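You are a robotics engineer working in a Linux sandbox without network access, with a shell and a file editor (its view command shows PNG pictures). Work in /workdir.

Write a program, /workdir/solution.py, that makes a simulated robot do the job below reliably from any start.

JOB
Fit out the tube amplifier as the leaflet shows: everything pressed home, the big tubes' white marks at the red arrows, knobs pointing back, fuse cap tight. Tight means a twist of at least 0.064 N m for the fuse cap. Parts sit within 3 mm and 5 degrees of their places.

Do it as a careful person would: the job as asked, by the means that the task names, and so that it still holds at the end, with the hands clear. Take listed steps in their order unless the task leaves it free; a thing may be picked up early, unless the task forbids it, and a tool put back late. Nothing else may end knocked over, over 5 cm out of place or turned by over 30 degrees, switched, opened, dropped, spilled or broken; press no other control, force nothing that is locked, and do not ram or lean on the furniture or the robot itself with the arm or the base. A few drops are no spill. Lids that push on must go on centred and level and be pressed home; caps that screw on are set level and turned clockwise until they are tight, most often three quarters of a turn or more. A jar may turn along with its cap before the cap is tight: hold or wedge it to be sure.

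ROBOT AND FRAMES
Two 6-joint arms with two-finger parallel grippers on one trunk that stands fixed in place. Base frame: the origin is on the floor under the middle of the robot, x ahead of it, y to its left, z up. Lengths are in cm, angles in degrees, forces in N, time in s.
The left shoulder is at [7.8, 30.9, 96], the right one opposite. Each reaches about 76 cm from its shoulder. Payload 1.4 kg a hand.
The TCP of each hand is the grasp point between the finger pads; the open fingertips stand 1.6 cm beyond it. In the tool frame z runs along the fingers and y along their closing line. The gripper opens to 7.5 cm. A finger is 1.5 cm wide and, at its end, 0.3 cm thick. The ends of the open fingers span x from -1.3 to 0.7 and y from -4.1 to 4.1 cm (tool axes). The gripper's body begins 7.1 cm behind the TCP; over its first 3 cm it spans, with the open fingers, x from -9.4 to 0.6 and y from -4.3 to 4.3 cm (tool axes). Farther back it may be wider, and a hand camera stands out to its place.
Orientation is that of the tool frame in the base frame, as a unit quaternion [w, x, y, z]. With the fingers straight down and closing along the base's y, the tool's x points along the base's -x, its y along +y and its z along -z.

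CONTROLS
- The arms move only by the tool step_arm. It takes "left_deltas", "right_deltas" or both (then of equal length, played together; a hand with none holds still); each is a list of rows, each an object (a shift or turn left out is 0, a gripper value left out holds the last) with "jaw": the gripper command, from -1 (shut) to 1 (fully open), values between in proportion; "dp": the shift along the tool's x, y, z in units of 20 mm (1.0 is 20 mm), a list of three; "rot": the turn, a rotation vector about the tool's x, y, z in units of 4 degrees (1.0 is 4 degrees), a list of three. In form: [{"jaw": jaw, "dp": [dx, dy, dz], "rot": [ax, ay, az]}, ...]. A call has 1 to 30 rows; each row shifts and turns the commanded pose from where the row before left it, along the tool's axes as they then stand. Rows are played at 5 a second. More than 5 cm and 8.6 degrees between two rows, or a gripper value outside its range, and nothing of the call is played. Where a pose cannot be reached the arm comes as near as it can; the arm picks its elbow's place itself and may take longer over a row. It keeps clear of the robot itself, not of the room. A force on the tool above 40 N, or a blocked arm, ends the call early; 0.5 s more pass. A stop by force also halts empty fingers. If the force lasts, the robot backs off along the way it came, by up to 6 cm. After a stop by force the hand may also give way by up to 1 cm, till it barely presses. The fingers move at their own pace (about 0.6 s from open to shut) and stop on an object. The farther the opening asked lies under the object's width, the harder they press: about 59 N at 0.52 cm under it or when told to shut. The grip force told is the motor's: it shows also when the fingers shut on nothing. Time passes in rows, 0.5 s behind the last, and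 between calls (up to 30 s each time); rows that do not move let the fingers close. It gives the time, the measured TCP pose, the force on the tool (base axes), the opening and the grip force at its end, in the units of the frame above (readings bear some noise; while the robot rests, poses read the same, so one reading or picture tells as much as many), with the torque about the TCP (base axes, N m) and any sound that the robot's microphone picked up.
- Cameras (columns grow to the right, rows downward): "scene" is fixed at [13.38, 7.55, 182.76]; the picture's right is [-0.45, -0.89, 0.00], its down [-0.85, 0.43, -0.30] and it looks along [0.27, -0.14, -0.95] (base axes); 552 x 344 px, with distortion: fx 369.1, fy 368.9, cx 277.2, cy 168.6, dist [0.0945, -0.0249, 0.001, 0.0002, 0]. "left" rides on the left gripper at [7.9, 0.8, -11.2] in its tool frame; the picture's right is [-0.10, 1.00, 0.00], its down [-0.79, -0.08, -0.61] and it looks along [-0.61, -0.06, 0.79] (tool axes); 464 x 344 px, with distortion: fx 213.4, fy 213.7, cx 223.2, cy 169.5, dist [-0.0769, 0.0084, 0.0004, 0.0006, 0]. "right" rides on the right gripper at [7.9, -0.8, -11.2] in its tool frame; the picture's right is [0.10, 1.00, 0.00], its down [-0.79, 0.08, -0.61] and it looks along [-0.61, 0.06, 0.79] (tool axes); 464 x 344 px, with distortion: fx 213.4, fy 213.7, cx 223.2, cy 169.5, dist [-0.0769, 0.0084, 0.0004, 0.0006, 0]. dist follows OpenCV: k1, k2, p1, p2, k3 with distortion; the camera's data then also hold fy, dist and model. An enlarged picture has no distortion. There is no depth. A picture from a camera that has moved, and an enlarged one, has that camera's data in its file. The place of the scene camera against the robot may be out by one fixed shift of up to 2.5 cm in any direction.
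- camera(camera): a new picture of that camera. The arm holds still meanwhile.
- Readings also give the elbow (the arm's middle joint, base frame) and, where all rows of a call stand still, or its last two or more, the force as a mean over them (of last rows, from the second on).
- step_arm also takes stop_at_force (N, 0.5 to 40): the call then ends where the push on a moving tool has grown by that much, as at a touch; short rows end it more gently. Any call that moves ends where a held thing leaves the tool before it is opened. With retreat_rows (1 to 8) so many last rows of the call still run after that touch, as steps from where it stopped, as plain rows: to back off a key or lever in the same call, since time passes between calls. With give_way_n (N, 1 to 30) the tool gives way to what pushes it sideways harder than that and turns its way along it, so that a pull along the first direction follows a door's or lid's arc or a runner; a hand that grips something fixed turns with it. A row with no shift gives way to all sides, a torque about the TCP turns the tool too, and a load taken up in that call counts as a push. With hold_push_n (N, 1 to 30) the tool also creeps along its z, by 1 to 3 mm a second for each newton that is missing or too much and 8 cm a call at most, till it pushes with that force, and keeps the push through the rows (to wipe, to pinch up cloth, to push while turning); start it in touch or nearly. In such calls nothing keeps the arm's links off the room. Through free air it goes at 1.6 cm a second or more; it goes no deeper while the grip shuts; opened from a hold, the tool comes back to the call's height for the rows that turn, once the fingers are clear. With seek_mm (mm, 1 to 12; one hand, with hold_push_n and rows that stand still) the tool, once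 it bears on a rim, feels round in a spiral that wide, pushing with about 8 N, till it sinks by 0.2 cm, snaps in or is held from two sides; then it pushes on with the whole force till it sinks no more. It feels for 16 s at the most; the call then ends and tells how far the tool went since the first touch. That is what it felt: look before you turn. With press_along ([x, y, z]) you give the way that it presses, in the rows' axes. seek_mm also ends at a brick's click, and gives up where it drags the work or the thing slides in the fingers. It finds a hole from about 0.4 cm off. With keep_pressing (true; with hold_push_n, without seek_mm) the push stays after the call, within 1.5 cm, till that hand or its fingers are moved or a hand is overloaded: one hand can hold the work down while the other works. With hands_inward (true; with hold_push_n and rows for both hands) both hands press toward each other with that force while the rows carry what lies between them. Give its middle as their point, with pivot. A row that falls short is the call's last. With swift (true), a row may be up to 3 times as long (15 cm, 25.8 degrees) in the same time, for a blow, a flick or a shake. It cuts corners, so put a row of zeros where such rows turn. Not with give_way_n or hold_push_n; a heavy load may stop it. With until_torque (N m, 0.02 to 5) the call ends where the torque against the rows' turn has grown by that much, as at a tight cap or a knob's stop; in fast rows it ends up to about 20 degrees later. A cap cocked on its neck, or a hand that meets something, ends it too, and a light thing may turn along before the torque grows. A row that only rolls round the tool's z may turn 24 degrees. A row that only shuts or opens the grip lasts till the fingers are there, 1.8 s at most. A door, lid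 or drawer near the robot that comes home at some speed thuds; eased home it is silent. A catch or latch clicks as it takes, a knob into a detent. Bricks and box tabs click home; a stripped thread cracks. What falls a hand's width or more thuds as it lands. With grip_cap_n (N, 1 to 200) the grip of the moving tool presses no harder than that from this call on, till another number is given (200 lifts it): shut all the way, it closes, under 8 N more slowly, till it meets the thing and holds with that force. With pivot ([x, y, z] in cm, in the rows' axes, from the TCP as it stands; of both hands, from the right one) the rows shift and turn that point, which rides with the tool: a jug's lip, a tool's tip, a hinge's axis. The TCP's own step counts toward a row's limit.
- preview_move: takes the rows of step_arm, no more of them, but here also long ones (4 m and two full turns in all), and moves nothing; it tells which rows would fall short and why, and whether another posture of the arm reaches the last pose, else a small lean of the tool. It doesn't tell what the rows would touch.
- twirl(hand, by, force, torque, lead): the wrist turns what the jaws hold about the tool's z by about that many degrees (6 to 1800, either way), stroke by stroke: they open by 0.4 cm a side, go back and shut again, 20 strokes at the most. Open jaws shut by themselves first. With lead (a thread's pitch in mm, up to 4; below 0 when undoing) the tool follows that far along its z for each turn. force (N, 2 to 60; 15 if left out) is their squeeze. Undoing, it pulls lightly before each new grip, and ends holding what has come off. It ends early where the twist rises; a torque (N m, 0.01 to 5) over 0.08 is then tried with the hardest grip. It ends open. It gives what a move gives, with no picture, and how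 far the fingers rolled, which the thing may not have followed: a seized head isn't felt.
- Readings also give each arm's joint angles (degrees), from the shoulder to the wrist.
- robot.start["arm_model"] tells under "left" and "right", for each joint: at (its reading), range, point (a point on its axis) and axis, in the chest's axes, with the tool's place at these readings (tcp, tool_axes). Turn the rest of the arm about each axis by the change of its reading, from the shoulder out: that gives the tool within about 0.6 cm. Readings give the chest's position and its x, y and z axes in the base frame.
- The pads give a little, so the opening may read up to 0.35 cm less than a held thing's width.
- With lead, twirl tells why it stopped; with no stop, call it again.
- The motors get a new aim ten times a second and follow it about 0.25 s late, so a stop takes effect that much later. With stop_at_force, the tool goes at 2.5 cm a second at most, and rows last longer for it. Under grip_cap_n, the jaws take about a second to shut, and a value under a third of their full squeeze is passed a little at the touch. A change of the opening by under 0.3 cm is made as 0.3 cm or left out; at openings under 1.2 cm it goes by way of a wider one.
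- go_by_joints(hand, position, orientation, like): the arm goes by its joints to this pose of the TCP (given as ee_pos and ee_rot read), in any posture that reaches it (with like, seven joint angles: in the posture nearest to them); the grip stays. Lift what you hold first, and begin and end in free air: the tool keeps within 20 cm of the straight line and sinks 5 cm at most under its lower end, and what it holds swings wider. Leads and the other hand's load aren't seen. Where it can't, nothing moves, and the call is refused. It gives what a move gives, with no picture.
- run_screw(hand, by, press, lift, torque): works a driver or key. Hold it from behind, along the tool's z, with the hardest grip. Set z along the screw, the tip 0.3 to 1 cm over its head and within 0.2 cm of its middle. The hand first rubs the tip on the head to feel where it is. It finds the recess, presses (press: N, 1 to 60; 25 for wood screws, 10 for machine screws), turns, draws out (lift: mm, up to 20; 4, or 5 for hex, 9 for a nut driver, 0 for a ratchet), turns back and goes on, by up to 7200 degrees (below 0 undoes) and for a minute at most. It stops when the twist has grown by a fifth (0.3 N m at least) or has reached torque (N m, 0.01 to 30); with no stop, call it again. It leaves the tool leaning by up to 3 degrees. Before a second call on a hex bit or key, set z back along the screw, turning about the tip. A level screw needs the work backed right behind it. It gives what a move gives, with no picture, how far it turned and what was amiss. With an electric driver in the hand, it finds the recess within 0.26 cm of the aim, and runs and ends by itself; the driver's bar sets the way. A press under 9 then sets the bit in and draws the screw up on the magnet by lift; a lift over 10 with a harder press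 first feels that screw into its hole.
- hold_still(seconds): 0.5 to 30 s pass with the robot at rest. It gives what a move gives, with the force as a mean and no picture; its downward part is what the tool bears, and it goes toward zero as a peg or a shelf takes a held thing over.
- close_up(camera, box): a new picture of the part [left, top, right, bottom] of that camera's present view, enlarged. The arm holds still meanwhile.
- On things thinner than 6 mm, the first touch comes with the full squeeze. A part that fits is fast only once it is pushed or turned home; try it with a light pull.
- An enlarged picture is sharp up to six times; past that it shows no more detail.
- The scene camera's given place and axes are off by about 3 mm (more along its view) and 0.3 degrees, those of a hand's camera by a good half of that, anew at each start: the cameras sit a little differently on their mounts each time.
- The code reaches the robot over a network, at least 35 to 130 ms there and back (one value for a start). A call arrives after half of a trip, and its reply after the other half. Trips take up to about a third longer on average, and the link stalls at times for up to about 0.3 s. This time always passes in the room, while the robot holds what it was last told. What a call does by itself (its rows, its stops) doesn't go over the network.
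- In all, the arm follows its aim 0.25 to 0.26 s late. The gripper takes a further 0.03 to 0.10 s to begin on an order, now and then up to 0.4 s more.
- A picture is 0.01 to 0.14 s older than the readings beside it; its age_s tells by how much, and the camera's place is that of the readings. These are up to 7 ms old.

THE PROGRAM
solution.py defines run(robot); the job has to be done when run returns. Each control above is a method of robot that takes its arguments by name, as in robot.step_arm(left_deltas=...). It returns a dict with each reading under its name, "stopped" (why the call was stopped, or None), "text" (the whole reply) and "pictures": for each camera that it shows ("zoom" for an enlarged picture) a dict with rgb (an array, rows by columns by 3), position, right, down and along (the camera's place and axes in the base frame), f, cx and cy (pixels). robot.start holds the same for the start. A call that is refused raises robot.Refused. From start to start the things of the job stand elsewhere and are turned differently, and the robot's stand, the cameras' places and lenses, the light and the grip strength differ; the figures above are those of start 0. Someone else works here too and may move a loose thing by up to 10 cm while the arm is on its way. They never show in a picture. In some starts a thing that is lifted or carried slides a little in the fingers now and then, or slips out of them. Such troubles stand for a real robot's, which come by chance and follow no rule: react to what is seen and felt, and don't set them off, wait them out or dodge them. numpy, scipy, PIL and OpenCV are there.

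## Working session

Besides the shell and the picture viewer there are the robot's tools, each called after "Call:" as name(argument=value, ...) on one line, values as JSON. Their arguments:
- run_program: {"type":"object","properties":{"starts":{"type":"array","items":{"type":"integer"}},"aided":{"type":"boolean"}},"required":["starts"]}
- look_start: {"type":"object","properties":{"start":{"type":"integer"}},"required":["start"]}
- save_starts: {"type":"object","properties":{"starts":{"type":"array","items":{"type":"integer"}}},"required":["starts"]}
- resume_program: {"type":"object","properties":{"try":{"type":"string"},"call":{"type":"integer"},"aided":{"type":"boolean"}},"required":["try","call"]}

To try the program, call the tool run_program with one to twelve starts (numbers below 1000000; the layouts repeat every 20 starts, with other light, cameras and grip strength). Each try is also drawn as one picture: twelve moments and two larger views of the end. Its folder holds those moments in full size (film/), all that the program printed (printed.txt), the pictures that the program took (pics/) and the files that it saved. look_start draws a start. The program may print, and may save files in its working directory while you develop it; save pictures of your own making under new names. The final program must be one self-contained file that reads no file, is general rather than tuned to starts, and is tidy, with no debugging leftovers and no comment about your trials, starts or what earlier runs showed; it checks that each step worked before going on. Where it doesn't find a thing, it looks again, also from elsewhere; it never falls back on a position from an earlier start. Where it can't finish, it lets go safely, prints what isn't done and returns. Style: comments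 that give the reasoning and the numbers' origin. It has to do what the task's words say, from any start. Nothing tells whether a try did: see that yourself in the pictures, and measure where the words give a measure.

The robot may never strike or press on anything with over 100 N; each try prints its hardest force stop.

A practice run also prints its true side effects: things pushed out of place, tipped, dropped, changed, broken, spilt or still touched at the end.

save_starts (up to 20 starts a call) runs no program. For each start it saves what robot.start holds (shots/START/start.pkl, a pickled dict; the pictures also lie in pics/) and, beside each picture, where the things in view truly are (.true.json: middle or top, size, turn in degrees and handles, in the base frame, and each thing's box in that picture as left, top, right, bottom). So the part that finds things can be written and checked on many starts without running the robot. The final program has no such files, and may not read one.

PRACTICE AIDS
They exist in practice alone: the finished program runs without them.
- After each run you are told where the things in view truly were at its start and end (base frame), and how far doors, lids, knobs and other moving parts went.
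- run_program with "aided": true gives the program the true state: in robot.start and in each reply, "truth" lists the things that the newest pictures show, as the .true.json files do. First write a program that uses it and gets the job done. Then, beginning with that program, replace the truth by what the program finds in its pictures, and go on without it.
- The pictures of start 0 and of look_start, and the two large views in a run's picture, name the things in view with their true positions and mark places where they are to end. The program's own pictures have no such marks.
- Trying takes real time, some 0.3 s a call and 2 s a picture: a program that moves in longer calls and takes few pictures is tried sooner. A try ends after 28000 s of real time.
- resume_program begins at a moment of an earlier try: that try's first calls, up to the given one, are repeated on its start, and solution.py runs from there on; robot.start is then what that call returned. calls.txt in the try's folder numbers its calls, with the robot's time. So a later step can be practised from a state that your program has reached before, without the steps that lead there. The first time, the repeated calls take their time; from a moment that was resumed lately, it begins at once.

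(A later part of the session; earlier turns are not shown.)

```bash
cd /workdir; cat src/c_kit.py src/f_plan.py
```

```text
# ------------------------------------------------------------------ the kit
# The kit's own shape, measured by fitting it to many hand-camera views. Its frame has the origin in the middle
# of the chassis top, x toward the back (the transformers), y to the left, z up. Where the kit stands, and
# where its parts are, is found anew in the pictures.

MAT_Z, TABLE_Z = -5.06, -5.96
MAT = (-16.1, 10.1, -34.1, 34.1)                       # x from, to, y from, to
CHASSIS = (-10.0, 10.0, -17.0, 17.0, MAT_Z, -0.06)     # the same, then z from, to; the print lies 0.06 above the top
TRANSFORMERS = [(4.4, 9.8, 6.7, 15.3, 0.0, 6.6), (4.4, 9.4, -3.5, 3.5, 0.0, 5.4)]
STANDS = {"output": (-15.0, -10.0, 20.0, 32.5, MAT_Z, -3.4), "rectifier": (-7.5, -2.5, 27.5, 32.5, MAT_Z, -3.4),
          "fuse": (-6.0, -3.0, 20.0, 23.0, MAT_Z, -3.76), "driver": (-0.3, 3.3, -33.8, -19.5, MAT_Z, -3.81)}
LEAFLET = (12.0, 30.0, -18.0, 18.0, MAT_Z, 8.0)        # its foot; higher up it leans away
RECTIFIER_SOCKET, OUTPUT_SOCKETS = (0.0, 13.0), [(0.0, 0.0), (0.0, 6.5)]
DRIVER_SOCKETS = [(6.0, -12.5), (0.0, -6.5), (0.0, -12.5)]
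FUSE_HOLDER = (-6.6, 13.0)
SHAFTS = [(-6.6, 4.5), (-6.6, -1.0), (-6.6, -6.5), (-6.6, -12.0)]
OCTAL_TOP, NOVAL_TOP, HOLDER_TOP, SHAFT_TOP = 1.5, 0.84, 2.13, 1.42
BOXES = [CHASSIS, *TRANSFORMERS, *STANDS.values()]
# Upright cylinders as x, y, radius, z from, to.
FIXED_POSTS = ([(*xy, 1.7, 0.0, OCTAL_TOP) for xy in [RECTIFIER_SOCKET] + OUTPUT_SOCKETS]
               + [(*xy, 1.1, 0.0, NOVAL_TOP) for xy in DRIVER_SOCKETS]
               + [(*FUSE_HOLDER, 0.85, 0.0, 1.3), (*FUSE_HOLDER, 0.55, 0.0, HOLDER_TOP)]
               + [(*xy, 0.35, 0.0, SHAFT_TOP) for xy in SHAFTS])


def within(points, box, margin):
    xy = points[..., :2]
    return ((xy > np.array(box[0:4:2]) - margin) & (xy < np.array(box[1:4:2]) + margin)).all(-1)


def outline(x0, x1, y0, y1, z, pitch, **style):
    """The sides of a level rectangle, anticlockwise from above: right, back, left, front."""
    corners = [(x0, y0, z), (x1, y0, z), (x1, y1, z), (x0, y1, z)]
    return [line(corners[i], corners[(i + 1) % 4], pitch, **style) for i in range(4)]


def kit_edges():
    """Every edge of the bare kit that shows well in any light."""
    pieces = [line((-4.1, -16, 0), (-4.1, 16, 0), look=DARK_LINE, width=0.1)]     # the printed red line
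    angle = np.radians(np.linspace(-135, 135, 11))                                # the scale round each shaft
    spokes = np.stack([np.cos(angle), np.sin(angle), 0 * angle], 1)
    pieces += [Edges(np.array([*xy, 0]) + 1.55 * spokes, spokes, DARK_LINE, 0.07, 1.5) for xy in SHAFTS]
    for x, y in [RECTIFIER_SOCKET] + OUTPUT_SOCKETS:
        arrow = [(x - 1.73, y, 0), (x - 2.63, y + 0.41, 0), (x - 2.63, y - 0.41, 0)]
        pieces += [line(arrow[i], arrow[(i + 1) % 3], 0.42, look=LIGHTER) for i in range(3)]
        pieces += [circle((x, y, OCTAL_TOP - 0.03), 0.992, 12), circle((x, y, OCTAL_TOP + 0.02), 1.718, 16, weight=0.5)]
    pieces += [circle((*xy, NOVAL_TOP), 0.625, 10, look=LIGHTER) for xy in DRIVER_SOCKETS]
    pieces += [circle((*FUSE_HOLDER, HOLDER_TOP), 0.28, 8, look=LIGHTER, weight=0.5),
               circle((*FUSE_HOLDER, 0.04), 0.86, 12, side=1, look=LIGHTER)]
    right, back, left, front = outline(*CHASSIS[:4], -0.095, 0.6, look=DARKER)
    back.look, back.weight = np.full(len(back), STEP), back.weight * 0.3          # against table or leaflet
    pieces += [right, back, left, front]
    pieces += outline(*MAT, MAT_Z, 0.8, look=LESS_BLUE)
    for stand in STANDS.values():
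        pieces += outline(*stand[:4], stand[5], 0.65)
    return joined(pieces)


KIT_EDGES = kit_edges()


def hidden(eye, points, posts):
    """Which points are out of sight from the eye, behind the kit's boxes or behind upright posts."""
    ray = points - eye
    ray = np.where(np.abs(ray) < 1e-9, 1e-9, ray)
    end = 1 - 0.25 / np.linalg.norm(ray, axis=1)       # a point is not hidden by the surface that it lies on
    covered = np.zeros(len(points), bool)
    for box in BOXES:
        a, b = (np.array(box[0::2]) + 0.05 - eye) / ray, (np.array(box[1::2]) - 0.05 - eye) / ray
        enter, leave = np.minimum(a, b).max(1), np.maximum(a, b).min(1)
        covered |= (enter < leave) & (enter < end) & (leave > 0)
    flat = (ray[:, :2] ** 2).sum(1)
    for x, y, radius, z0, z1 in FIXED_POSTS + posts:
        to = np.array([x, y]) - eye[:2]
        middle = ray[:, :2] @ to / flat
        half2 = middle ** 2 - (to @ to - radius ** 2) / flat
        half = np.sqrt(np.maximum(half2, 0))
        a, b = (z0 - eye[2]) / ray[:, 2], (z1 - 0.03 - eye[2]) / ray[:, 2]
        enter, leave = np.maximum(middle - half, np.minimum(a, b)), np.minimum(middle + half, np.maximum(a, b))
        covered |= (half2 > 0) & (enter < leave) & (enter < end) & (leave > 0)
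    return covered


def kit_model(camera, posts, covered=None, slip=(0.0, 0.0, 0.0), landmarks=()):
    """The model for fit_edges. Six parameters move the camera (kit's frame), three the mat under the chassis.

    landmarks are further edges that are known to be in sight.
    """
    def model(x, chosen):
        T = moved(camera, x[:6])
        if chosen is None:
            eye, points = T[:3, 3], KIT_EDGES.points
            seen = apply(inverse(T), points)
            keep = (seen[:, 2] > 3) & (((eye - points) * KIT_EDGES.facing).sum(1) >= 0)
            keep &= ~hidden(eye, points, posts)
            chosen = joined([KIT_EDGES[keep if covered is None else keep & ~covered(seen)], *landmarks])
        dx, dy, angle = x[6:] + slip
        edges, on_mat = chosen.placed(inverse(T)), chosen.points[:, 2] < -1
        edges.points[on_mat] = apply(inverse(T) @ pose(turn(angle * UP), (dx, dy, 0)), chosen.points[on_mat])
        return edges, chosen
    return model


def kit_colours(shot):
    """For each pixel, from 0 to 1: how much it looks like the blue mat, and like the pale top of the chassis."""
    red, green, blue = np.moveaxis(cv2.blur(shot.rgb, (2, 2)) + 8, -1, 0)
    mat = np.clip((blue / red - 1.1) * 3, 0, 1)
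    pale = np.clip(np.minimum(blue, green) / 60 - 0.8, 0, 1) * (blue > 0.55 * red) * (1 - mat)
    return np.float32(np.dstack([mat, pale]))


def kit_plan(points):
    """How much each of the two colours speaks for the kit at these places on it, or in a border 4 cm wide round it."""
    top = within(points, CHASSIS, 0)
    mat = np.where(within(points, MAT, 0), 1.0 - 2 * top, -1.0 * within(points, MAT, 4))
    return np.float32(np.stack([mat, 0.5 * top], -1))


def colours_at(shot, colours, seen):
    return cv2.remap(colours, np.float32(shot.pixels(seen)), None, cv2.INTER_LINEAR) * (seen[..., 2:] > 3)


def find_kit(shot, sway, covered=None):
    """Where a camera stands in the kit's frame, or None; its told axes may be off by sway degrees.

    The picture is laid flat at about table height, and the kit's plan is tried on it at every place and turn. The
    best match, else the best reversed one, is then shifted and tilted in space until the colours agree best.
    Fitting the edges last gives the true height, from the kit's known size, and tells right from wrong.
    """
    colours, height = kit_colours(shot), 77.0       # a table's usual height, and half of the chassis
    xs, ys, span = np.arange(0.0, 120), np.arange(-75.0, 75), np.arange(-42.0, 43)
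    table = np.stack(np.broadcast_arrays(xs[:, None], ys, height), -1)
    flat = colours_at(shot, colours, apply(inverse(shot.told), table))
    plan = np.stack(np.broadcast_arrays(span[:, None], span, 0.0), -1)
    matches = []
    for yaw in range(-180, 180, 4):
        wanted = kit_plan(plan @ turn_z(yaw))
        score = sum(cv2.filter2D(flat[..., i], -1, wanted[..., i], borderType=cv2.BORDER_CONSTANT) for i in (0, 1))
        i, j = np.unravel_index(score.argmax(), score.shape)
        matches.append((score[i, j], yaw, xs[i], ys[j]))
    best = max(matches)
    for _, yaw, x, y in (best, max(match for match in matches if abs(wrap(match[1] - best[1])) > 150)):
        camera = match_colours(shot, colours, inverse(pose(turn_z(yaw), (x, y, height - MAT_Z / 2))) @ shot.told, sway)

        def model(x, chosen):
            return kit_model(moved(np.eye(4), x) @ camera, [], covered)(np.zeros(9), chosen)

        sight = unit(camera[:3, 3])
        covariance = np.diag(np.r_[1.0, 1.0, 1.0, np.radians([sway / 2, sway / 2, 2])] ** 2)
        covariance[:3, :3] += (np.linalg.norm(camera[:3, 3]) / 30) ** 2 * np.outer(sight, sight)
        fit = locate_edges([shot], model, np.zeros(6), covariance, 30)
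        if fit.share > 0.55 and fit.hits > 200:      # chance alone makes up to 0.4 of the edges agree
            return moved(np.eye(4), fit.x) @ camera
    return None


def match_colours(shot, colours, camera, sway):
    """Moves the camera round the kit until the picture's colours fit the plan: a cloud of tries that narrows."""
    points = np.stack(np.meshgrid(np.arange(-20.0, 14, 1.5), np.arange(-37.5, 38, 1.5), [MAT_Z]), -1).reshape(-1, 3)
    points[within(points, CHASSIS, 0), 2] = 0
    points = points[~hidden(camera[:3, 3], points, [])]
    wanted, random = kit_plan(points), np.random.default_rng(0)
    sight = unit(camera[:3, 3])
    covariance = np.diag(np.r_[2.5, 2.5, 1.0, np.radians([sway, sway, 2 + sway])] ** 2)
    covariance[:3, :3] += (np.linalg.norm(camera[:3, 3]) / 15) ** 2 * np.outer(sight, sight)
    precision, cloud = np.linalg.inv(covariance), random.multivariate_normal(np.zeros(6), covariance, 600)
    for _ in range(8):
        seen = np.stack([apply(inverse(moved(np.eye(4), x) @ camera), points) for x in cloud])
        score = (colours_at(shot, colours, seen) * wanted).sum((1, 2)) - ((cloud @ precision) * cloud).sum(1)
        best = cloud[np.argsort(-score)[:40]]
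        cloud = random.multivariate_normal(best.mean(0), 1.5 * np.cov(best.T), 300)
    return moved(np.eye(4), best.mean(0)) @ camera


# ------------------------------------------------------------------ room for the hand

@lru_cache
def hand_points(opening):
    """Points over the fingers, the gripper's body, the wrist and the camera, in the tool frame."""
    points = []
    for z in np.arange(1.6, -7.2, -0.55):
        back = np.interp(-z, [-1.6, 0, 2.8, 3.9, 4.6], [-0.4, -1.8, -4.6, -6.6, -9.3])
        thickness = np.interp(-z, [-1.6, 0, 3, 7.1], [0.35, 0.75, 1.8, 3.2])
        points += [(x, side * (opening / 2 + y), z)
                   for x in np.linspace(back, 0.7, int(2 - back)) for y in (0, thickness) for side in (-1, 1)]

    def block(x, y, z):
        ticks = [np.linspace(a, b, int((b - a) / 1.1) + 2) for a, b in (x, y, z)]
        grid = np.stack(np.meshgrid(*ticks), -1).reshape(-1, 3)
        return grid[((grid == grid.min(0)) | (grid == grid.max(0))).any(1)]

    return np.vstack([points,
                      block((-9.4, 0.7), (-4.4, 4.4), (-10.1, -7.1)), block((-8.5, 0.0), (-3.6, 3.6), (-24, -10.1)),
                      block((6.8, 10.0), (-2.4, 2.4), (-13.8, -10.6)), block((0.0, 7.0), (-1.5, 1.5), (-15.0, -12.5))])


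def clearance(points, posts):
    """The least distance from these points (kit's frame) to the table, the mat, the kit's boxes and the posts."""
    least = points[:, 2].min() - TABLE_Z
    for box in BOXES + [LEAFLET, (*MAT, TABLE_Z, MAT_Z)]:
        out = np.maximum(np.array(box[0::2]) - points, points - np.array(box[1::2]))
        least = min(least, (np.linalg.norm(np.maximum(out, 0), axis=1) + np.minimum(out.max(1), 0)).min())
    for x, y, radius, z0, z1 in FIXED_POSTS + posts:
        out = np.stack([np.hypot(points[:, 0] - x, points[:, 1] - y) - radius, points[:, 2] - z1], 1)
        least = min(least, (np.linalg.norm(np.maximum(out, 0), axis=1) + np.minimum(out.max(1), 0)).min())
    return least


def route(arm, goal, posts, load=()):
    """Poses that take the hand, with the points of its load, up, across and down to goal; None if there are none."""
    start = arm.tool()
    body = np.vstack([hand_points(arm.opening), np.reshape(load, (-1, 3))])
    ends = min(2.0, clearance(apply(start, body), posts), clearance(apply(goal, body), posts))

    def raised(T, height):
        """A pose over T; where the arm is too short for that, the fingers point farther forward."""
        for lean in (0, 7, 14, 21):
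            via = lifted(T, max(0, height - T[2, 3])) @ pose(turn([0, -np.radians(lean), 0]))
            if arm.ease(via) > 12:
                return via
        return T

    def free(a, b):
        qa, qb = (arm.q if T is start else arm.motors(T, np.zeros(6), arm.chain.rest) for T in (a, b))
        count = int(np.linalg.norm(a[:3, 3] - b[:3, 3]) / 1.5 + np.degrees(np.abs(qa - qb).max()) / 8) + 2
        return min(clearance(apply(arm.calibration.tool(qa + (qb - qa) * t, np.zeros(6)), body), posts)
                   for t in np.linspace(0, 1, count))

    heights = sorted(((a, b) for a in range(0, 25, 4) for b in range(0, 25, 4)), key=sum)
    tried, best = set(), (-np.inf, None)
    for a, b in heights:
        key = (max(a, start[2, 3]), max(b, goal[2, 3]))
        if key in tried:
            continue
        tried.add(key)
        over_start, over_goal = raised(start, a), raised(goal, b)
        room = free(over_start, over_goal)
        if room > best[0] and min(free(start, over_start), free(over_goal, goal)) > ends - 0.4:
            vias = [via for via, end in ((over_start, start), (over_goal, goal)) if via[2, 3] > end[2, 3]]
            best = room, vias + [goal]
            if room > 2.5:
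                break
    return best[1] if best[0] > 0.8 else None
```

```bash
cd /workdir; cat src/d_arm.py
```

```text
# ------------------------------------------------------------------ the arm

FULL_OPENING = 7.5
# One finger in the tool frame, as x, thickness outward from its inner face, z (measured in side views).
FINGER = np.array([(0.7, 0, 1.6), (-0.4, 0, 1.6), (0.7, 0.35, 1.6), (-0.4, 0.35, 1.6), (0.7, 0, -6.0), (0.7, 3.2, -6.0),
                   (-6.5, 0, -3.8), (-6.5, 2.6, -3.8), (-9.3, 0, -6.0), (-9.3, 3.2, -6.0)])
# Per joint, from the shoulder out: how far friction leaves it behind its command (measured on slow moves).
FRICTION = np.radians([0.2, 0.8, 0.3, 0.15, 0.25, 0.2])
SHAKE = np.radians([0.3, 0.9, 0.45, 0.45, 0.45, 0.4])            # a swing of one row that just stirs each joint
STIFFNESS = np.array([80.0, 80.0, 80.0, 10.0, 10.0, 10.0])       # N m a radian, from torque against lag in a push
# Boxes for twofold enlargements that are clear of the gripper.
MIDDLE, CORNERS = [116, 40, 348, 212], [[0, 0, 232, 172], [232, 0, 464, 172]]


class Trouble(Exception):
    """A step didn't go as meant; the job looks again and carries on from what it then finds."""


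def hand_rotation(yaw, tilt):
    """Closing line level; yaw (degrees) is where the hand faces, tilt how far the fingers rise toward there."""
    return turn_z(yaw) @ turn([0, -np.radians(tilt), 0]) @ np.diag([-1.0, 1.0, -1.0])


class Chain:
    """The arm's six joints, from robot.start["arm_model"]."""

    def __init__(self, model, chest):
        self.joints = [i for i, (low, high) in enumerate(model["range"]) if high > low]
        self.rest = np.radians(model["at"])[self.joints]
        self.limits = np.radians(model["range"])[self.joints]
        self.points = apply(chest, model["point"])[self.joints]
        self.axes = unit(np.array(model["axis"])[self.joints] @ chest[:3, :3].T)
        self.tool = chest @ pose(Rotation.from_matrix(np.array(model["tool_axes"]).T).as_matrix(), model["tcp"])

    def walk(self, q):
        """The tool's pose, and each joint's point and axis."""
        T, points, axes = np.eye(4), np.empty((6, 3)), np.empty((6, 3))
        for i in range(6):
            points[i], axes[i] = apply(T, self.points[i]), T[:3, :3] @ self.axes[i]
            R = turn(self.axes[i] * (q[i] - self.rest[i]))
            T = T @ pose(R, self.points[i] - R @ self.points[i])
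        return T @ self.tool, points, axes

    def pose(self, q):
        return self.walk(q)[0]

    def jacobian(self, q):
        T, points, axes = self.walk(q)
        return np.vstack([np.cross(axes, T[:3, 3] - points).T, axes.T])

    def solve(self, T, q):
        """Joint angles near q that reach T, or None."""
        scale = np.array([1, 1, 1, 20, 20, 20.0])
        for _ in range(40):
            miss = gap(T, self.pose(q)) * scale
            if np.linalg.norm(miss) < 1e-3:
                return q
            J = self.jacobian(q) * scale[:, None]
            step = np.linalg.solve(J.T @ J + 0.05 * np.eye(6), J.T @ miss)
            q = np.clip(q + step * min(1, 0.35 / np.abs(step).max()), *self.limits.T)
        return None

    def room(self, q):
        """Degrees left to the nearest joint limit."""
        return np.degrees(np.minimum(q - self.limits[:, 0], self.limits[:, 1] - q).min())

    def leverage(self, q):
        """Gravity's lever on each joint, about 1 for a level forearm; the masses are rough guesses."""
        T, points, axes = self.walk(q)
        hand = 0.6 * points[5] + 0.4 * T[:3, 3]
        masses = np.array([hand, 0.25 * points[2] + 0.35 * points[3] + 0.4 * hand, 0.45 * points[3] + 0.55 * hand,
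                           hand, hand, hand])
        return (axes * np.cross(masses - points, -UP)).sum(1) / 30


class Calibration:
    """A Kalman filter from the motors' angles to where hand and camera truly are against the kit.

    The links stand off their motors by a fixed angle, a sag under gravity and the gears' play; what these do
    not explain is slack, which is forgotten as the joint travels. Every look at the kit updates all of it, and
    also how far the mat has slipped under the chassis (x, y and turn), as the presses make the chassis creep.
    """
    OFFSET, SAG, PLAY, SLACK, KIT, MOUNT, SLIP = (slice(6 * i, 6 * i + 6) for i in range(7))
    SLACK_SIZE = np.radians([0.15, 0.12, 0.12, 0.12, 0.1, 0.1])

    def __init__(self, chain, mount):
        self.chain, self.mount = chain, mount
        self.kit = np.eye(4)        # until the kit is placed, poses are in the base frame
        self.x = np.zeros(39)
        self.x[self.SAG] = np.radians([0, 0.4, 0.8, 0.8, 0, 0])
        self.x[self.PLAY] = np.radians([0.15, 0, 0, 0, 0.08, 0.07])
        self.P = np.diag(np.r_[np.radians([1.0, 2.2, 2.2, 2.2, 1.5, 1.5]), np.radians([0.01, 0.8, 1.0, 1.0, 1.0, 0.1]),
                               np.radians([0.07, 0.05, 0.07, 0.04, 0.04, 0.03]), self.SLACK_SIZE,
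                               np.zeros(6), 0.15, 0.15, 0.15, np.radians([0.2] * 3), 0.02, 0.02, np.radians(0.02)] ** 2)

    def place(self, kit, across, up, twist):
        """Takes the kit to stand level at this pose, with spreads of cm sideways and upward and of degrees of turn."""
        self.kit = pose(turn_z(yaw_of(kit)), kit[:3, 3])
        self.P[self.KIT, self.KIT] = spreads(across, up, 0.03, twist)

    def play(self):
        return self.x[self.PLAY]

    def links(self, q, way, x):
        return q + x[self.OFFSET] + x[self.SAG] * self.chain.leverage(q) - x[self.PLAY] * way + x[self.SLACK]

    def tool(self, q, way, x=None):
        x = self.x if x is None else x
        return inverse(moved(self.kit, x[self.KIT])) @ self.chain.pose(self.links(q, way, x))

    def camera_mount(self, x=None):
        return moved(self.mount, (self.x if x is None else x)[self.MOUNT])

    def camera(self, q, way, x=None):
        return self.tool(q, way, x) @ self.camera_mount(x)

    def motors(self, tool, way, q):
        """Motor angles near q that put the tool at this pose in the kit's frame, or None."""
        links = self.chain.solve(moved(self.kit, self.x[self.KIT]) @ tool, q)
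        if links is None:
            return None
        q = links
        for _ in range(3):
            q = q + links - self.links(q, way, self.x)
        return q

    def travelled(self, angles):
        keep = np.ones_like(self.x)
        keep[self.SLACK] = np.exp(-np.abs(angles) / 0.25 - 0.05)
        self.x *= keep
        self.P *= np.outer(keep, keep)
        self.P[self.SLACK, self.SLACK] += np.diag((1 - keep[self.SLACK] ** 2) * self.SLACK_SIZE ** 2)

    def nudged(self):
        """Allows for the chassis having crept by some tenths of a millimetre, while the mat stayed."""
        creep = np.zeros((len(self.x), 3))
        creep[self.KIT][:2, :2], creep[self.KIT][5, 2], creep[self.SLIP] = self.kit[:2, :2], 1, -np.eye(3)
        self.P += creep @ np.diag([0.04, 0.03, np.radians(0.05)]) ** 2 @ creep.T

    def expect(self, q, way):
        """The camera's expected pose; how that and the slip depend on the state, and their covariance."""
        camera, units = self.camera(q, way), np.eye(len(self.x))
        H = np.stack([gap(self.camera(q, way, self.x + 1e-5 * e), camera) / 1e-5 for e in units], 1)
        H = np.vstack([H, units[self.SLIP]])
        return camera, H, H @ self.P @ H.T

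    def learn(self, H, step, information):
        """Takes in a fit that had this filter's covariance as its prior."""
        S = H @ self.P @ H.T
        gain = self.P @ H.T @ np.linalg.inv(S)
        self.x += gain @ step
        self.P -= gain @ (S - np.linalg.inv(information)) @ gain.T
        self.P = (self.P + self.P.T) / 2


class Arm:
    """One arm with its camera. Poses are the true ones, in the kit's frame, unless they are called commands."""

    def __init__(self, robot, side):
        self.robot, self.side = robot, side
        self.outward = 1 if side == "left" else -1
        start = robot.start
        chest = pose(np.array(start["chest axes"], float).T, start["chest position"])
        self.chain = Chain(start["arm_model"][side], chest)
        self.q, self.way, self.calibration = self.chain.rest, np.zeros(6), None
        self.random = np.random.default_rng(0)
        self.sounds = ""                # what the microphone has picked up since this was last cleared
        self.holding = 0.0              # the width of what is between the fingers
        self.read(start)
        self.command = self.reading
        view = Shot(start["pictures"][side])
        self.lens, self.size = (view.f, view.centre), view.size
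        self.calibration = Calibration(self.chain, inverse(self.reading) @ view.told)

    def read(self, reply):
        self.reply = reply
        w, x, y, z = reply[self.side + "_ee_rot"]
        self.reading = pose(Rotation.from_quat([x, y, z, w]).as_matrix(), reply[self.side + "_ee_pos"])
        self.opening = reply[self.side + "_gripper_width"]
        self.force = np.array(reply[self.side + "_wrist_force"])
        self.moment = np.array(reply[self.side + "_moment"])
        # Angles (to 0.045 degrees) and pose (to 0.02 cm and 0.07 degrees) are rounded apart, so both count.
        told = np.radians(reply[self.side + "_joint angles"])[self.chain.joints]
        scale = np.radians(0.045) / np.r_[[0.02] * 3, np.radians([0.07] * 3)]
        J = self.chain.jacobian(told) * scale[:, None]
        q = told + np.linalg.solve(J.T @ J + np.eye(6), J.T @ (gap(self.reading, self.chain.pose(told)) * scale))
        self.way = np.clip(self.way + (q - self.q) / np.radians(0.15), -1, 1)
        if self.calibration:
            self.calibration.travelled(q - self.q)
        self.q = q

    def tool(self):
        return self.calibration.tool(self.q, self.way)

    def camera(self):
        return self.calibration.camera(self.q, self.way)

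    def facing(self):
        """The hand's yaw, as hand_rotation takes it."""
        x, y = self.tool()[:2, 1]
        return np.degrees(np.arctan2(-x, y))

    def motors(self, tool, way=None, near=None):
        q = self.calibration.motors(tool, self.way if way is None else way, self.q if near is None else near)
        if q is None:
            raise Trouble("a pose is out of reach")
        return q

    def ease(self, tool):
        """How freely the arm stands at a pose: degrees to the nearest joint limit (stretched counts as one), or -1."""
        q = self.calibration.motors(tool, np.zeros(6), self.chain.rest)
        return -1.0 if q is None else self.chain.room(q)

    # -- moving

    def send(self, commands, opening=None, **options):
        """Plays commanded poses, a row to each; gives why the robot stopped early, or None."""
        poses, last = [], self.command
        for T in commands:
            step = gap(T, last)
            count = int(max(np.linalg.norm(step[:3]) / 4.9, np.degrees(np.linalg.norm(step[3:])) / 8.5)) + 1
            poses += [moved(last, step * (i + 1) / count) for i in range(count)]
            last = T
        for first in range(0, len(poses), 30):
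            rows, last = [], self.command
            for T in poses[first:first + 30]:
                step = inverse(last) @ T
                rows.append({"dp": (step[:3, 3] / 2).tolist(),
                             "rot": (np.degrees(turn_vector(step[:3, :3])) / 4).tolist()})
                last = T
            if opening is not None:
                rows[0]["jaw"] = float(np.clip(2 * opening / FULL_OPENING - 1, -1, 1))
            self.read(self.robot.step_arm(**{self.side + "_deltas": rows}, **options))
            self.command = last
            self.sounds += str(self.reply.get("heard", ""))
            fell_short = any("out of reach" in key for key in self.reply)
            if self.reply["stopped"] or fell_short:
                self.command = self.reading         # the robot has given up the command
            if self.opening < self.holding / 2:
                self.holding = 0.0
                raise Trouble("the part has slipped out of the fingers")
            if self.reply["stopped"] or fell_short:
                return self.reply["stopped"] or "out of reach"
        return None

    def move(self, commands, opening=None):
        """Plays commands through free air, where any stop means trouble."""
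        stopped = self.send(commands, opening)
        if stopped:
            raise Trouble(f"a move was stopped ({stopped})")

    def commanded_angles(self):
        q = self.chain.solve(self.command, self.q)
        return self.q if q is None else q

    def ramp(self, q0, q1, pace):
        """Commands along the joints' straight way, easing in and out; pace is the mean cm to a row."""
        marks = [self.chain.pose(q0 + (q1 - q0) * t) for t in np.linspace(0, 1, 7)]
        steps = np.array([gap(a, b) for a, b in zip(marks, marks[1:])])
        length, angle = np.linalg.norm(steps[:, :3], axis=1).max() * 6, np.linalg.norm(steps[:, 3:], axis=1).max() * 6
        count = int(np.ceil(max(length / pace, np.degrees(angle) / 5.3, 1)))      # peak 1.57 times the mean, under 8.6
        return [self.chain.pose(q0 + (q1 - q0) * (1 - np.cos(np.pi * i / count)) / 2) for i in range(1, count + 1)]

    def recall(self, way, gain):
        """The robot never tells its command, and that wanders. At rest in free air it lies just the friction ahead
        of joints that last turned these ways; a small difference from that is noise in part, a large one is not."""
        believed = self.commanded_angles()
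        difference = self.q + way * FRICTION - believed
        lost = (np.abs(difference) > FRICTION + np.radians(1.2)).any()
        self.command = self.chain.pose(believed + (1 if lost else gain) * difference)

    def travel(self, tools, pace=3.0, opening=None):
        """A free move by the joints' straight way from pose to pose; good to about half a centimetre."""
        commands, command, q = [], self.commanded_angles(), self.q
        for tool in tools:
            before, q = q, self.motors(tool, near=q)
            way = np.clip((q - before) / np.radians(0.5), -1, 1)
            commands += self.ramp(command, q + way * FRICTION, pace)
            command = q + way * FRICTION
        self.move(commands + commands[-1:], opening)
        self.recall(way, 0.4)

    def follow(self, path, count):
        """Commands along path(0...1), easing in and out, with the friction made up for from the first row on."""
        commands, q = [], self.q
        way, ahead = np.zeros(6), self.commanded_angles() - self.q
        for i in range(1, count + 1):
            before, q = q, self.motors(path((1 - np.cos(np.pi * i / count)) / 2), near=q)
            way = np.clip(way + (q - before) / np.radians(0.15), -1, 1)
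            ahead = ahead + np.abs(way) * (np.sign(way) * FRICTION - ahead)
            play = self.calibration.play() * np.abs(way) * (np.sign(way) - self.way)
            commands.append(self.chain.pose(q + ahead + play))
        return commands + commands[-1:]

    def line(self, tool, pace=1.0, degrees=5.0):
        start = self.tool()
        step = gap(tool, start)
        count = int(max(np.linalg.norm(step[:3]) / pace, np.degrees(np.linalg.norm(step[3:])) / degrees)) + 2
        return self.follow(lambda t: moved(start, step * t), count)

    def glide(self, tool, pace=1.0):
        self.move(self.line(tool, pace))

    def rise(self, height, pace=0.7):
        """Lifts the hand straight up, by less where that would take a joint to its limit."""
        for step in np.arange(height, 0.4, -0.5):
            if self.ease(lifted(self.tool(), step)) > 4:
                self.glide(lifted(self.tool(), step), pace)
                return self.recall(self.way, 0.3)

    def grip(self, opening, force=None):
        """Opens or shuts the fingers; under a limit to their force they take a second longer."""
        self.holding = 0.0
        self.send([self.command] * (7 if force else 2), opening, grip_cap_n=force or 200)

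    def shake(self, aims, strengths):
        """Commands that swing about these joint angles, one way and the other in turn."""
        signs = self.random.choice([-1, 1], 6)
        return [self.chain.pose(aim + signs * SHAKE * strength * (-1) ** i)
                for i, (aim, strength) in enumerate(zip(aims, strengths))]

    def settle(self, tool, gain=0.6, rows=12):
        """Comes to rest at a pose nearby, to about 0.6 mm: a dying shake works the joints free of their friction."""
        q = self.motors(tool, np.zeros(6))
        self.move(self.shake([q] * (rows + 1), np.r_[np.linspace(1.9, 0.5, rows), 0]))
        self.way = np.zeros(6)
        self.recall(self.way, gain)

    def land(self, tool, point, drop=0.2, beyond=0.5):
        """Sets one of the tool's points down where it is at this pose, to about 1 mm.

        The arm settles just above; then the shoulder alone lowers it, while friction holds the other joints.
        """
        J = self.chain.jacobian(self.q)[:, 1]
        sweep = self.calibration.kit[:3, :3].T @ (J[:3] + np.cross(J[3:], self.reading[:3, :3] @ point))
        q = self.motors(pose(None, drop * sweep / sweep[2]) @ tool, np.zeros(6))
        down = -np.eye(6)[1] * np.sign(sweep[2]) * (FRICTION[1] + (drop + beyond) / abs(sweep[2]))
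        aims = [q] * 13 + [q + down * t for t in (0.5, 0.75, 1)]
        self.move(self.shake(aims, np.r_[np.linspace(1.9, 0.5, 12), np.zeros(4)]))
        self.way = np.eye(6)[1] * np.sign(down)

    def strain(self, force, point):
        """What to add to the joints' commands for the tool to push with a force (kit's axes) at one of its points.

        The joints are springs of unlike strength, so a plain shift of the command would also push sideways.
        """
        force = self.calibration.kit[:3, :3] @ force
        lever = self.reading[:3, :3] @ point
        bend = self.chain.jacobian(self.q).T @ np.r_[force / 100, np.cross(lever, force) / 100] / STIFFNESS
        return bend * min(1, 0.125 / np.abs(bend).max())       # with friction on top, the robot calls 0.17 blocked

    def aim(self, angles, rows=3):
        """Takes the command to these joint angles evenly."""
        start = self.commanded_angles()
        return self.send([self.chain.pose(start + (angles - start) * min(i / rows, 1)) for i in range(1, rows + 2)])

    def relax(self):
        """Takes the load off: the command comes back to where the joints stand."""
        self.aim(self.q, 4)

    def bear_down(self, forces):
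        """Pushes harder than plain rows may, with one force after another until a snap is heard; then lets up.

        The robot's command creeps down by an amount that it doesn't tell; about 6 N to a centimetre, by the
        force that is left. The way back is therefore no part of the command as it is known here.
        """
        for force in forces:
            stopped = self.send([self.command] * 8, hold_push_n=force, press_along=(-self.tool()[2, :3]).tolist())
            if stopped or "snap" in self.sounds:
                break
        self.relax()
        for _ in range(5):
            if abs(self.force[2]) < 2.5:
                break
            known = self.command
            self.send([lifted(known, np.clip(self.force[2] / 7, -1, 2))] * 3)
            self.command = known

    # -- looking

    def covered(self, seen):
        """Which points, in the camera's frame, lie behind the gripper in the picture."""
        xy = seen[:, :2] / np.maximum(seen[:, 2:], 0.5)
        covered = xy[:, 1] > 0.3                      # the gripper's body
        for side in (-1, 1):
            finger = (FINGER + [0, self.opening / 2, 0]) * [1, side, 1]
            corners = apply(inverse(self.calibration.camera_mount()), finger)
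            hull = cv2.convexHull(np.float32(corners[:, :2] / corners[:, 2:]), clockwise=False)[:, 0]
            along = unit(np.roll(hull, -1, 0) - hull)
            offset = xy[:, None] - hull
            covered |= (along[:, 0] * offset[..., 1] - along[:, 1] * offset[..., 0] > -0.02).all(1)
        return covered

    def picture(self, box=None):
        if box is None:
            return Shot(self.robot.camera(camera=self.side)["pictures"][self.side])
        return Shot(self.robot.close_up(camera=self.side, box=[int(round(v)) for v in box])["pictures"]["zoom"])

    def pictures(self):
        """The whole view and its middle, taken at rest: after a long move the soft arm may still be sinking."""
        for _ in range(3):
            shots = [self.picture(), self.picture(MIDDLE)]
            expected = self.reading @ self.calibration.mount
            if all(np.linalg.norm((shot.told - expected)[:3, 3]) < 0.22 for shot in shots):      # 0.1 cm is usual
                break
            self.send([self.command] * 2)
        return shots

    def close_up(self, points, least=78):
        """An enlarged picture that holds these points; 78 px of the view is the sixfold limit of sharpness."""
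        seen = apply(inverse(self.camera()), points)
        pixels = seen[:, :2] / np.maximum(seen[:, 2:], 1) * self.lens[0] + self.lens[1]
        low, high = pixels.min(0), pixels.max(0)
        half = self.size * min(1, max(((high - low + 8) / self.size).max(), least / self.size[0])) / 2
        middle = np.clip((low + high) / 2, half, self.size - half)
        return self.picture([*(middle - half), *(middle + half)])

    def mirrored(self, place, yaw, tilt):
        """A pose that is given for the left hand, for this one."""
        return pose(hand_rotation(yaw * self.outward, tilt), np.multiply(place, (1, self.outward, 1)))

    def find_kit(self):
        """Finds the kit with the hand's own camera, from about the height that the hands start at."""
        for place, yaw in (((36, 28, 104), -25), ((41, 17, 104), -10), ((30, 17, 102), -15), ((34, 42, 101), -35)):
            self.travel([self.mirrored(place, yaw, 30)], opening=FULL_OPENING)
            shots = self.pictures()
            found = find_kit(shots[0], 3, self.covered)
            if found is not None:
                self.calibration.place(self.camera() @ inverse(found), 2.0, 2.0, 3)
                camera, H, covariance = self.calibration.expect(self.q, self.way)
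                guess, model = np.r_[gap(found, camera), 0, 0, 0], kit_model(camera, [], self.covered)
                fit = fit_edges(shots, model, guess, np.zeros(9), np.linalg.inv(covariance), (5, 3))
                return self.calibration.learn(H, fit.x, fit.information)
        raise Trouble("the amplifier isn't to be seen")

    def locate(self, shots, posts, landmarks):
        """Finds the camera against the kit in these pictures, and learns from it. False if the kit wasn't found."""
        camera, H, covariance = self.calibration.expect(self.q, self.way)
        model = kit_model(camera, posts, self.covered, self.calibration.x[Calibration.SLIP], landmarks)
        precision, zero = np.linalg.inv(covariance), np.zeros(9)
        unsure = np.sqrt(covariance.diagonal()[3:6].max()) > np.radians(0.7)
        fit = None
        if not unsure:
            rough = fit_edges(shots[:1], model, zero, zero, precision, (6, 4))
            fit = fit_edges(shots, model, rough.x, zero, precision, (5, 3))
        if unsure or fit.share < 0.7:
            wide = locate_edges(shots, model, zero, covariance * (1 if unsure else 9), 45)
            wide = fit_edges(shots, model, wide.x, zero, precision, (3,))
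            fit = wide if unsure or wide.share > fit.share else fit
        if fit.hits < 25 or fit.share < (0.5 if fit.hits > 60 else 0.8):
            return False
        self.calibration.learn(H, fit.x, fit.information)
        return True
```

```bash
cd /workdir; sed -n 175,267p src/e_parts.py; cat src/f_plan.py | head -80; cat devlog.py
```

```text
                  for score, xy in zip(grid[peaks], places[peaks])]
    return found


def strange_ground(shot, view):
    """A 2.5 mm grid over table, mat, stands and chassis, and for each of its points whether it shows its surface's
    colour (-1), another (1), or can't be seen (0)."""
    xs, ys = np.arange(MAT[0] - 11, MAT[1] + 5, 0.25), np.arange(MAT[2] - 15, MAT[3] + 15, 0.25)
    grid = np.stack(np.meshgrid(xs, ys, [0.0], indexing="ij"), -1)[:, :, 0]
    grid[..., 2] = support(grid)
    for box in BOXES:
        grid[within(grid, box, 0), 2] = box[5]
    colours = np.log(np.array([view.colours(shot, row) for row in grid]) + 4)
    # Blue mat and wood differ from the grey parts by 0.3 or more in red over blue; shade counts for little.
    tones = np.dstack([(colours[..., 0] - colours[..., 2]) / 0.3, colours[..., 1] / 1.1])
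    strange = np.zeros(grid.shape[:2], np.float32)
    for z in np.unique(grid[..., 2]):
        on = cv2.erode(np.uint8((grid[..., 2] == z) & np.isfinite(tones[..., 0])), np.ones((3, 3))) > 0
        if on.any():
            strange[on] = np.clip(4 * np.linalg.norm(tones[on] - np.median(tones[on], 0), axis=1) - 2.4, -1, 1)
    return grid, strange


def fallen_candidates(shot, view, kind):
    """(place, yaw of the axis) for the three bars of strange colour that look most like such a part lying."""
    grid, strange = strange_ground(shot, view)
    offsets = np.stack(np.meshgrid(*[np.arange(-7, 7.1, 0.25)] * 2, [0.0], indexing="ij"), -1)[:, :, 0]
    yaws, scores = np.arange(0, 180, 10), []
    for yaw in yaws:
        along, across, _ = np.moveaxis(np.abs(offsets @ turn_z(yaw)), 2, 0)
        out = np.maximum(along - kind.length / 2, across - 0.9 * kind.radius)
        bar, border = np.float32(out < 0), np.float32((out > 0.4) & (out < 1.2))
        scores.append(cv2.filter2D(strange, -1, bar / bar.sum() - 0.6 * border / border.sum()))
    score, found = np.max(scores, 0), []
    for _ in range(3):
        peak = np.unravel_index(score.argmax(), score.shape)
        if score[peak] > 0.45:
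            found.append((grid[peak], yaws[np.argmax([each[peak] for each in scores])]))
        score[np.linalg.norm(grid - grid[peak], axis=2) < 2.5] = 0
    return found


def fallen_guesses(kind, place, yaw, view):
    """How a part may lie that is seen before this place on the ground: level, or with its foot up on a stand.
    Only one whose foot points away from the robot can be stood up, and that is how they topple from the fingers."""
    sight, guesses = place - view.eye, []
    for slope in (0, 10, 20):
        height = max(place[2], support(place) + kind.length / 2 * np.sin(np.radians(slope))) + kind.radius
        middle = view.eye + sight * (height - view.eye[2]) / sight[2]
        turns = [hand_rotation(top, 90 - slope) for top in (yaw, yaw + 180) if abs(wrap(top)) > 75]
        guesses += [pose(R, middle - kind.length / 2 * R[:, 2]) for R in turns]
    return guesses


def fallen_pose(kind, guesses, shot, view):
    """(the share of all its edges that are found, pose) for the lying part that fits a picture best."""
    found = []
    for T in guesses:
        axis, search = T[:3, 2], spreads(0.25, 0.15, 0.1, 0.1)
        search[:3, :3] += 0.5 ** 2 * np.outer(axis, axis)
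        for about, degrees in ((np.cross(UP, axis), 3), (UP, 5)):
            swing = np.radians(degrees) * np.r_[np.cross(about, -axis * kind.length / 2), about]
            search += np.outer(swing, swing)
        fit = locate_edges([shot], part_model(kind, T, view), np.zeros(6), search, 45)
        T = moved(T, fit.x)
        found.append((fit.hits / len(part_edges(kind, apply(inverse(T), view.eye))), T))
    return max(found, key=lambda entry: entry[0])


def find_mark(kind, part, shot, view):
    """The turn (degrees) that brings a part's mark to where the picture shows a white bar on dark, or None."""
    a, b, _, d = kind.mark
    along, across = sorted([b - a, d - a], key=np.linalg.norm, reverse=True)
    bar = kind.mark.mean(0) + np.outer(np.linspace(-0.3, 0.3, 5), along)
    if kind is KNOB:
        flanks = [bar + side * across for side in (-1.1, 1.1)]
    else:
        flanks = [bar @ turn_z(side) for side in (-21, 21)]
    patch = np.vstack([bar - 0.2 * across, bar + 0.2 * across, *flanks])
    turns = np.arange(-180, 180, 2)
    poses = [part @ pose(turn_z(degrees)) for degrees in turns]
    white = view.colours(shot, np.vstack([apply(T, patch) for T in poses])).min(1).reshape(len(turns), 4, -1) + 10
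    for shown, T in zip(white, poses):      # close to a tube's outline, the far flank is mixed with what lies behind
        eye = apply(inverse(T), view.eye)
        shown[~np.r_[faces(kind, patch[:10], eye, 77), faces(kind, patch[10:], eye, 68)].reshape(4, -1)] = np.nan
    flank = (np.maximum if kind is KNOB else np.fmax)(white[:, 2], white[:, 3])
    contrast = np.nan_to_num(np.log(white[:, :2].min(1) / flank))
    contrast = np.sort(contrast, 1)[:, 1:].mean(1)
    best = turns[contrast.argmax()]
    if contrast.max() < (0.35 if kind is KNOB else 0.65):       # glints on a tube reach 0.45, its mark mostly 1.2
        return None
    near = (np.abs(wrap(turns - best)) < 20) & (contrast > contrast.max() / 2)
    return best + wrap(turns[near] - best).mean()


# ------------------------------------------------------------------ room for the hand

@lru_cache
def hand_points(opening):
    """Points over the fingers, the gripper's body, the wrist and the camera, in the tool frame."""
    points = []
    for z in np.arange(1.6, -7.2, -0.55):
        back = np.interp(-z, [-1.6, 0, 2.8, 3.9, 4.6], [-0.4, -1.8, -4.6, -6.6, -9.3])
        thickness = np.interp(-z, [-1.6, 0, 3, 7.1], [0.35, 0.75, 1.8, 3.2])
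        points += [(x, side * (opening / 2 + y), z)
                   for x in np.linspace(back, 0.7, int(2 - back)) for y in (0, thickness) for side in (-1, 1)]

    def block(x, y, z):
        ticks = [np.linspace(a, b, int((b - a) / 1.1) + 2) for a, b in (x, y, z)]
        grid = np.stack(np.meshgrid(*ticks), -1).reshape(-1, 3)
        return grid[((grid == grid.min(0)) | (grid == grid.max(0))).any(1)]

    return np.vstack([points,
                      block((-9.4, 0.7), (-4.4, 4.4), (-10.1, -7.1)), block((-8.5, 0.0), (-3.6, 3.6), (-24, -10.1)),
                      block((6.8, 10.0), (-2.4, 2.4), (-13.8, -10.6)), block((0.0, 7.0), (-1.5, 1.5), (-15.0, -12.5))])


def clearance(points, posts):
    """The least distance from these points (kit's frame) to the table, the mat, the kit's boxes and the posts."""
    least = points[:, 2].min() - TABLE_Z
    for box in BOXES + [LEAFLET, (*MAT, TABLE_Z, MAT_Z)]:
        out = np.maximum(np.array(box[0::2]) - points, points - np.array(box[1::2]))
        least = min(least, (np.linalg.norm(np.maximum(out, 0), axis=1) + np.minimum(out.max(1), 0)).min())
    for x, y, radius, z0, z1 in FIXED_POSTS + posts:
        out = np.stack([np.hypot(points[:, 0] - x, points[:, 1] - y) - radius, points[:, 2] - z1], 1)
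        least = min(least, (np.linalg.norm(np.maximum(out, 0), axis=1) + np.minimum(out.max(1), 0)).min())
    return least


def route(arm, goal, posts, load=()):
    """Poses that take the hand, with the points of its load, up, across and down to goal; None if there are none."""
    start = arm.tool()
    body = np.vstack([hand_points(arm.opening), np.reshape(load, (-1, 3))])
    ends = min(2.0, clearance(apply(start, body), posts), clearance(apply(goal, body), posts))

    def raised(T, height):
        """A pose over T; where the arm is too short for that, the fingers point farther forward."""
        for lean in (0, 7, 14, 21):
            via = lifted(T, max(0, height - T[2, 3])) @ pose(turn([0, -np.radians(lean), 0]))
            if arm.ease(via) > 12:
                return via
        return T

    def free(a, b):
        qa, qb = (arm.q if T is start else arm.motors(T, np.zeros(6), arm.chain.rest) for T in (a, b))
        count = int(np.linalg.norm(a[:3, 3] - b[:3, 3]) / 1.5 + np.degrees(np.abs(qa - qb).max()) / 8) + 2
        return min(clearance(apply(arm.calibration.tool(qa + (qb - qa) * t, np.zeros(6)), body), posts)
                   for t in np.linspace(0, 1, count))

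    heights = sorted(((a, b) for a in range(0, 25, 4) for b in range(0, 25, 4)), key=sum)
    tried, best = set(), (-np.inf, None)
    for a, b in heights:
        key = (max(a, start[2, 3]), max(b, goal[2, 3]))
        if key in tried:
            continue
        tried.add(key)
        over_start, over_goal = raised(start, a), raised(goal, b)
        room = free(over_start, over_goal)
        if room > best[0] and min(free(start, over_start), free(over_goal, goal)) > ends - 0.4:
            vias = [via for via, end in ((over_start, start), (over_goal, goal)) if via[2, 3] > end[2, 3]]
            best = room, vias + [goal]
            if room > 2.5:
                break
    return best[1] if best[0] > 0.8 else None

import pickle,time,traceback
np.set_printoptions(linewidth=200,suppress=True,precision=2)
KIT0=np.array([58,0,80.36])
TR=[]; G={'depth':0}
def tr(*a): TR.append('%6.1f '%G['robot'].clock+'  '*G['depth']+' '.join(str(x) for x in a))
class Log:
    def __init__(s,robot):
        s.r=robot; s.start=robot.start; s.Refused=robot.Refused; s.log=[('start',{},s.strip(robot.start))]; s.n=0; s.last=robot.start; s.clock=0.; G['robot']=s; s.pics=0
    def strip(s,r):
        o={k:v for k,v in r.items()}; o['pictures']={k:dict(v) for k,v in r.get('pictures',{}).items()}
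        for v in o['pictures'].values(): v['png']=cv2.imencode('.png',v.pop('rgb'))[1].tobytes()
        return o
    def __getattr__(s,n):
        def f(**k):
            r=getattr(s.r,n)(**k); s.n+=1; s.last=r; s.clock=r.get('clock',s.clock); s.log.append((n,k,s.strip(r))); s.pics+=n!='step_arm'
            if r.get('stopped') or r.get('heard'): tr('!!',s.n,r.get('stopped'),r.get('heard'),k.get('hold_push_n',''))
            return r
        return f
    def note(s,**k): s.log.append(('note',pickle.loads(pickle.dumps(k)),{}))
    def save(s):
        pickle.dump(s.log,open('log.pkl','wb')); open('trace.txt','w').write('\n'.join(TR)+'\n')
def deg(g): return np.r_[g[:3],np.degrees(g[3:])]
TNAME={'output tube':'output tube','rectifier tube':'rectifier tube','driver tube':'driver tube','shield':'tube shield','fuse':'cartridge fuse','fuse cap':'fuse cap','knob':'pointer knob'}
def truth(kind,T):
    """estimate minus truth: foot xyz, yaw; true tilt"""
    L=G['robot'].last.get('truth'); c=apply(T,[0,0,kind.length/2]); best=None
    for t in L if isinstance(L,list) else []:
        d=c-(np.array(t['centre'])-KIT0)
        if t['name']==TNAME[kind.name] and (best is None or np.linalg.norm(d)<np.linalg.norm(best[0])): best=d,t
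    if best is None: return ''
    d,t=best; y=wrap(np.degrees(np.arctan2(T[1,0],T[0,0]))-t['yaw']-(90 if kind is KNOB else 270))
    return 'err %s %s tilt %s'%(d,'yaw %.1f'%y if kind.mark is not None else 'tyaw %s'%t['yaw'],t['tilt'])
def ps(T): return '%s y%.1f t%.1f'%(T[:3,3],np.degrees(np.arctan2(T[1,0],T[0,0])),np.degrees(np.arccos(min(T[2,2],1))))
def hook(cls,name,after=None,before=None,nest=False):
    f=getattr(cls,name) if cls else globals()[name]
    def g(*a,**k):
        if before: before(*a,**k)
        G['depth']+=nest
        try: r=f(*a,**k)
        except Trouble as e:
            if not hasattr(e,'seen'): e.seen=1; tr('TROUBLE',name,e)
            raise
        finally: G['depth']-=nest
        if after: after(r,*a,**k)
        return r
    setattr(cls,name,g) if cls else globals().__setitem__(name,g)
def _fe(r,*a,**k): G['fit']=r
hook(None,'fit_edges',_fe); hook(None,'locate_edges',_fe)
def _bl(r,*a): G.setdefault('surprise',[]).append(round(float(r[2]),1))
hook(None,'blend',_bl)
def _me(r,*a,**k): G['meas']=r; G['surprise']=[]; G['shares']=G.get('shares',[])[-1:]+[r and round(r.fit.share,2)]; G['nm']=G.get('nm',0)+1
hook(None,'measure',_me)
def fs(): return 'sh %.2f/%d'%(G['fit'].share,G['fit'].hits)
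def _pre(j,arm): G['pre']=arm.tool()
def _look(r,j,arm):
    G['inn']=deg(gap(arm.tool(),G['pre'])); G['robot'].note(tag='look',camera=arm.camera(),tool=arm.tool(),opening=arm.opening,side=arm.side,posts=j.posts(),clock=G['robot'].clock)
    if r is None or np.abs(G['inn'][:3]).max()>.25 or G['fit'].share<.7: tr('look',r is not None,fs(),'inn',G['inn'])
hook(Job,'look',_look,_pre)
def _ins(r,j,arm,part,*a,**k):
    G['robot'].note(tag='inspect',camera=arm.camera(),tool=arm.tool(),opening=arm.opening,side=arm.side,kind=part.kind.name,pose=part.pose,ok=r,posts=j.posts(part),clock=G['robot'].clock)
    tr('inspect',part.kind.name,r,fs(),G['surprise'],'M' if G['meas'] and G['meas'].marked else '-',ps(part.pose),truth(part.kind,part.pose))
hook(Job,'inspect',_ins)
def _wa(r,j):
    h=j.hold; G['robot'].note(tag='watch',camera=h.arm.camera(),tool=h.arm.tool(),opening=h.arm.opening,side=h.arm.side,kind=h.part.kind.name,pose=h.pose(),posts=j.posts(),clock=G['robot'].clock)
    tr('watch',fs(),G['shares'] if G['nm']>1 else '','SLID' if h.slid else '',G['surprise'],'M' if G['meas'] and G['meas'].marked else '-',ps(h.pose()),truth(h.part.kind,h.pose()),'| raw',G['meas'] and deg(gap(G['meas'].pose,h.pose())))
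hook(Job,'watch',_wa,lambda j:G.update(nm=0))
hook(Job,'fit',before=lambda j,kind,place:(G.update(job=j,place=place),tr('=====',kind.name,place,'call',G['robot'].n)))
hook(Job,'choose',lambda r,*a:tr('choose',r and (ps(r[1].pose),r[0].side,r[2:])))
hook(Job,'sweep',lambda r,*a:tr('sweep',r))
for _n in('check','hook_on','enter','screw','recover','set_down','turn_round'): hook(Job,_n)
hook(Job,'recover',before=lambda j:tr('RECOVER'))
hook(Arm,'grip',before=lambda a,o,f=None:G.get('job') and o>3.3 and o<3.4 and tr('M',a.moment,'F',a.force,a.opening,truth(CAP,a.tool()@pose(None,(0,0,2)))))
hook(Job,'survey_from',before=lambda j,arm,l:tr('survey',arm.side,l))
hook(Job,'take',lambda r,j,arm,*a:tr('taken',arm.opening,'inside',j.hold.inside[:3,3]))
def _ft(tag):
    def f(r,arm,*a,**k):
        h=G.get('job') and G['job'].hold
        if h: tr(tag,h.foot()-[*G['place'],0],'F',arm.force)
    return f
hook(Arm,'land',_ft('land')); hook(Arm,'aim',_ft(' aim'))
hook(Job,'press',lambda r,j:tr('pressed','snap' in j.hold.arm.sounds,'slip',j.hold.arm.calibration.x[-3:]*[1,1,57]))
def _ls(arm,way,gain):
    d=arm.commanded_angles()-arm.q-way*FRICTION
    if (np.abs(d)>FRICTION+np.radians(1.2)).any(): tr('RESYNC',np.degrees(d))
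hook(Job,'bar',lambda r,*a:tr('bar %.1f'%r)); hook(Arm,'recall',before=_ls); hook(Arm,'bear_down',_ft('bore'))
def dev(robot,body):
    robot=Log(robot); t=time.process_time()
    try: body(robot)
    except Exception: tr(traceback.format_exc()); print(traceback.format_exc()[-100:])
    finally: tr('END calls',robot.n,'pics',robot.pics,'cpu',round(time.process_time()-t)); robot.save()
```

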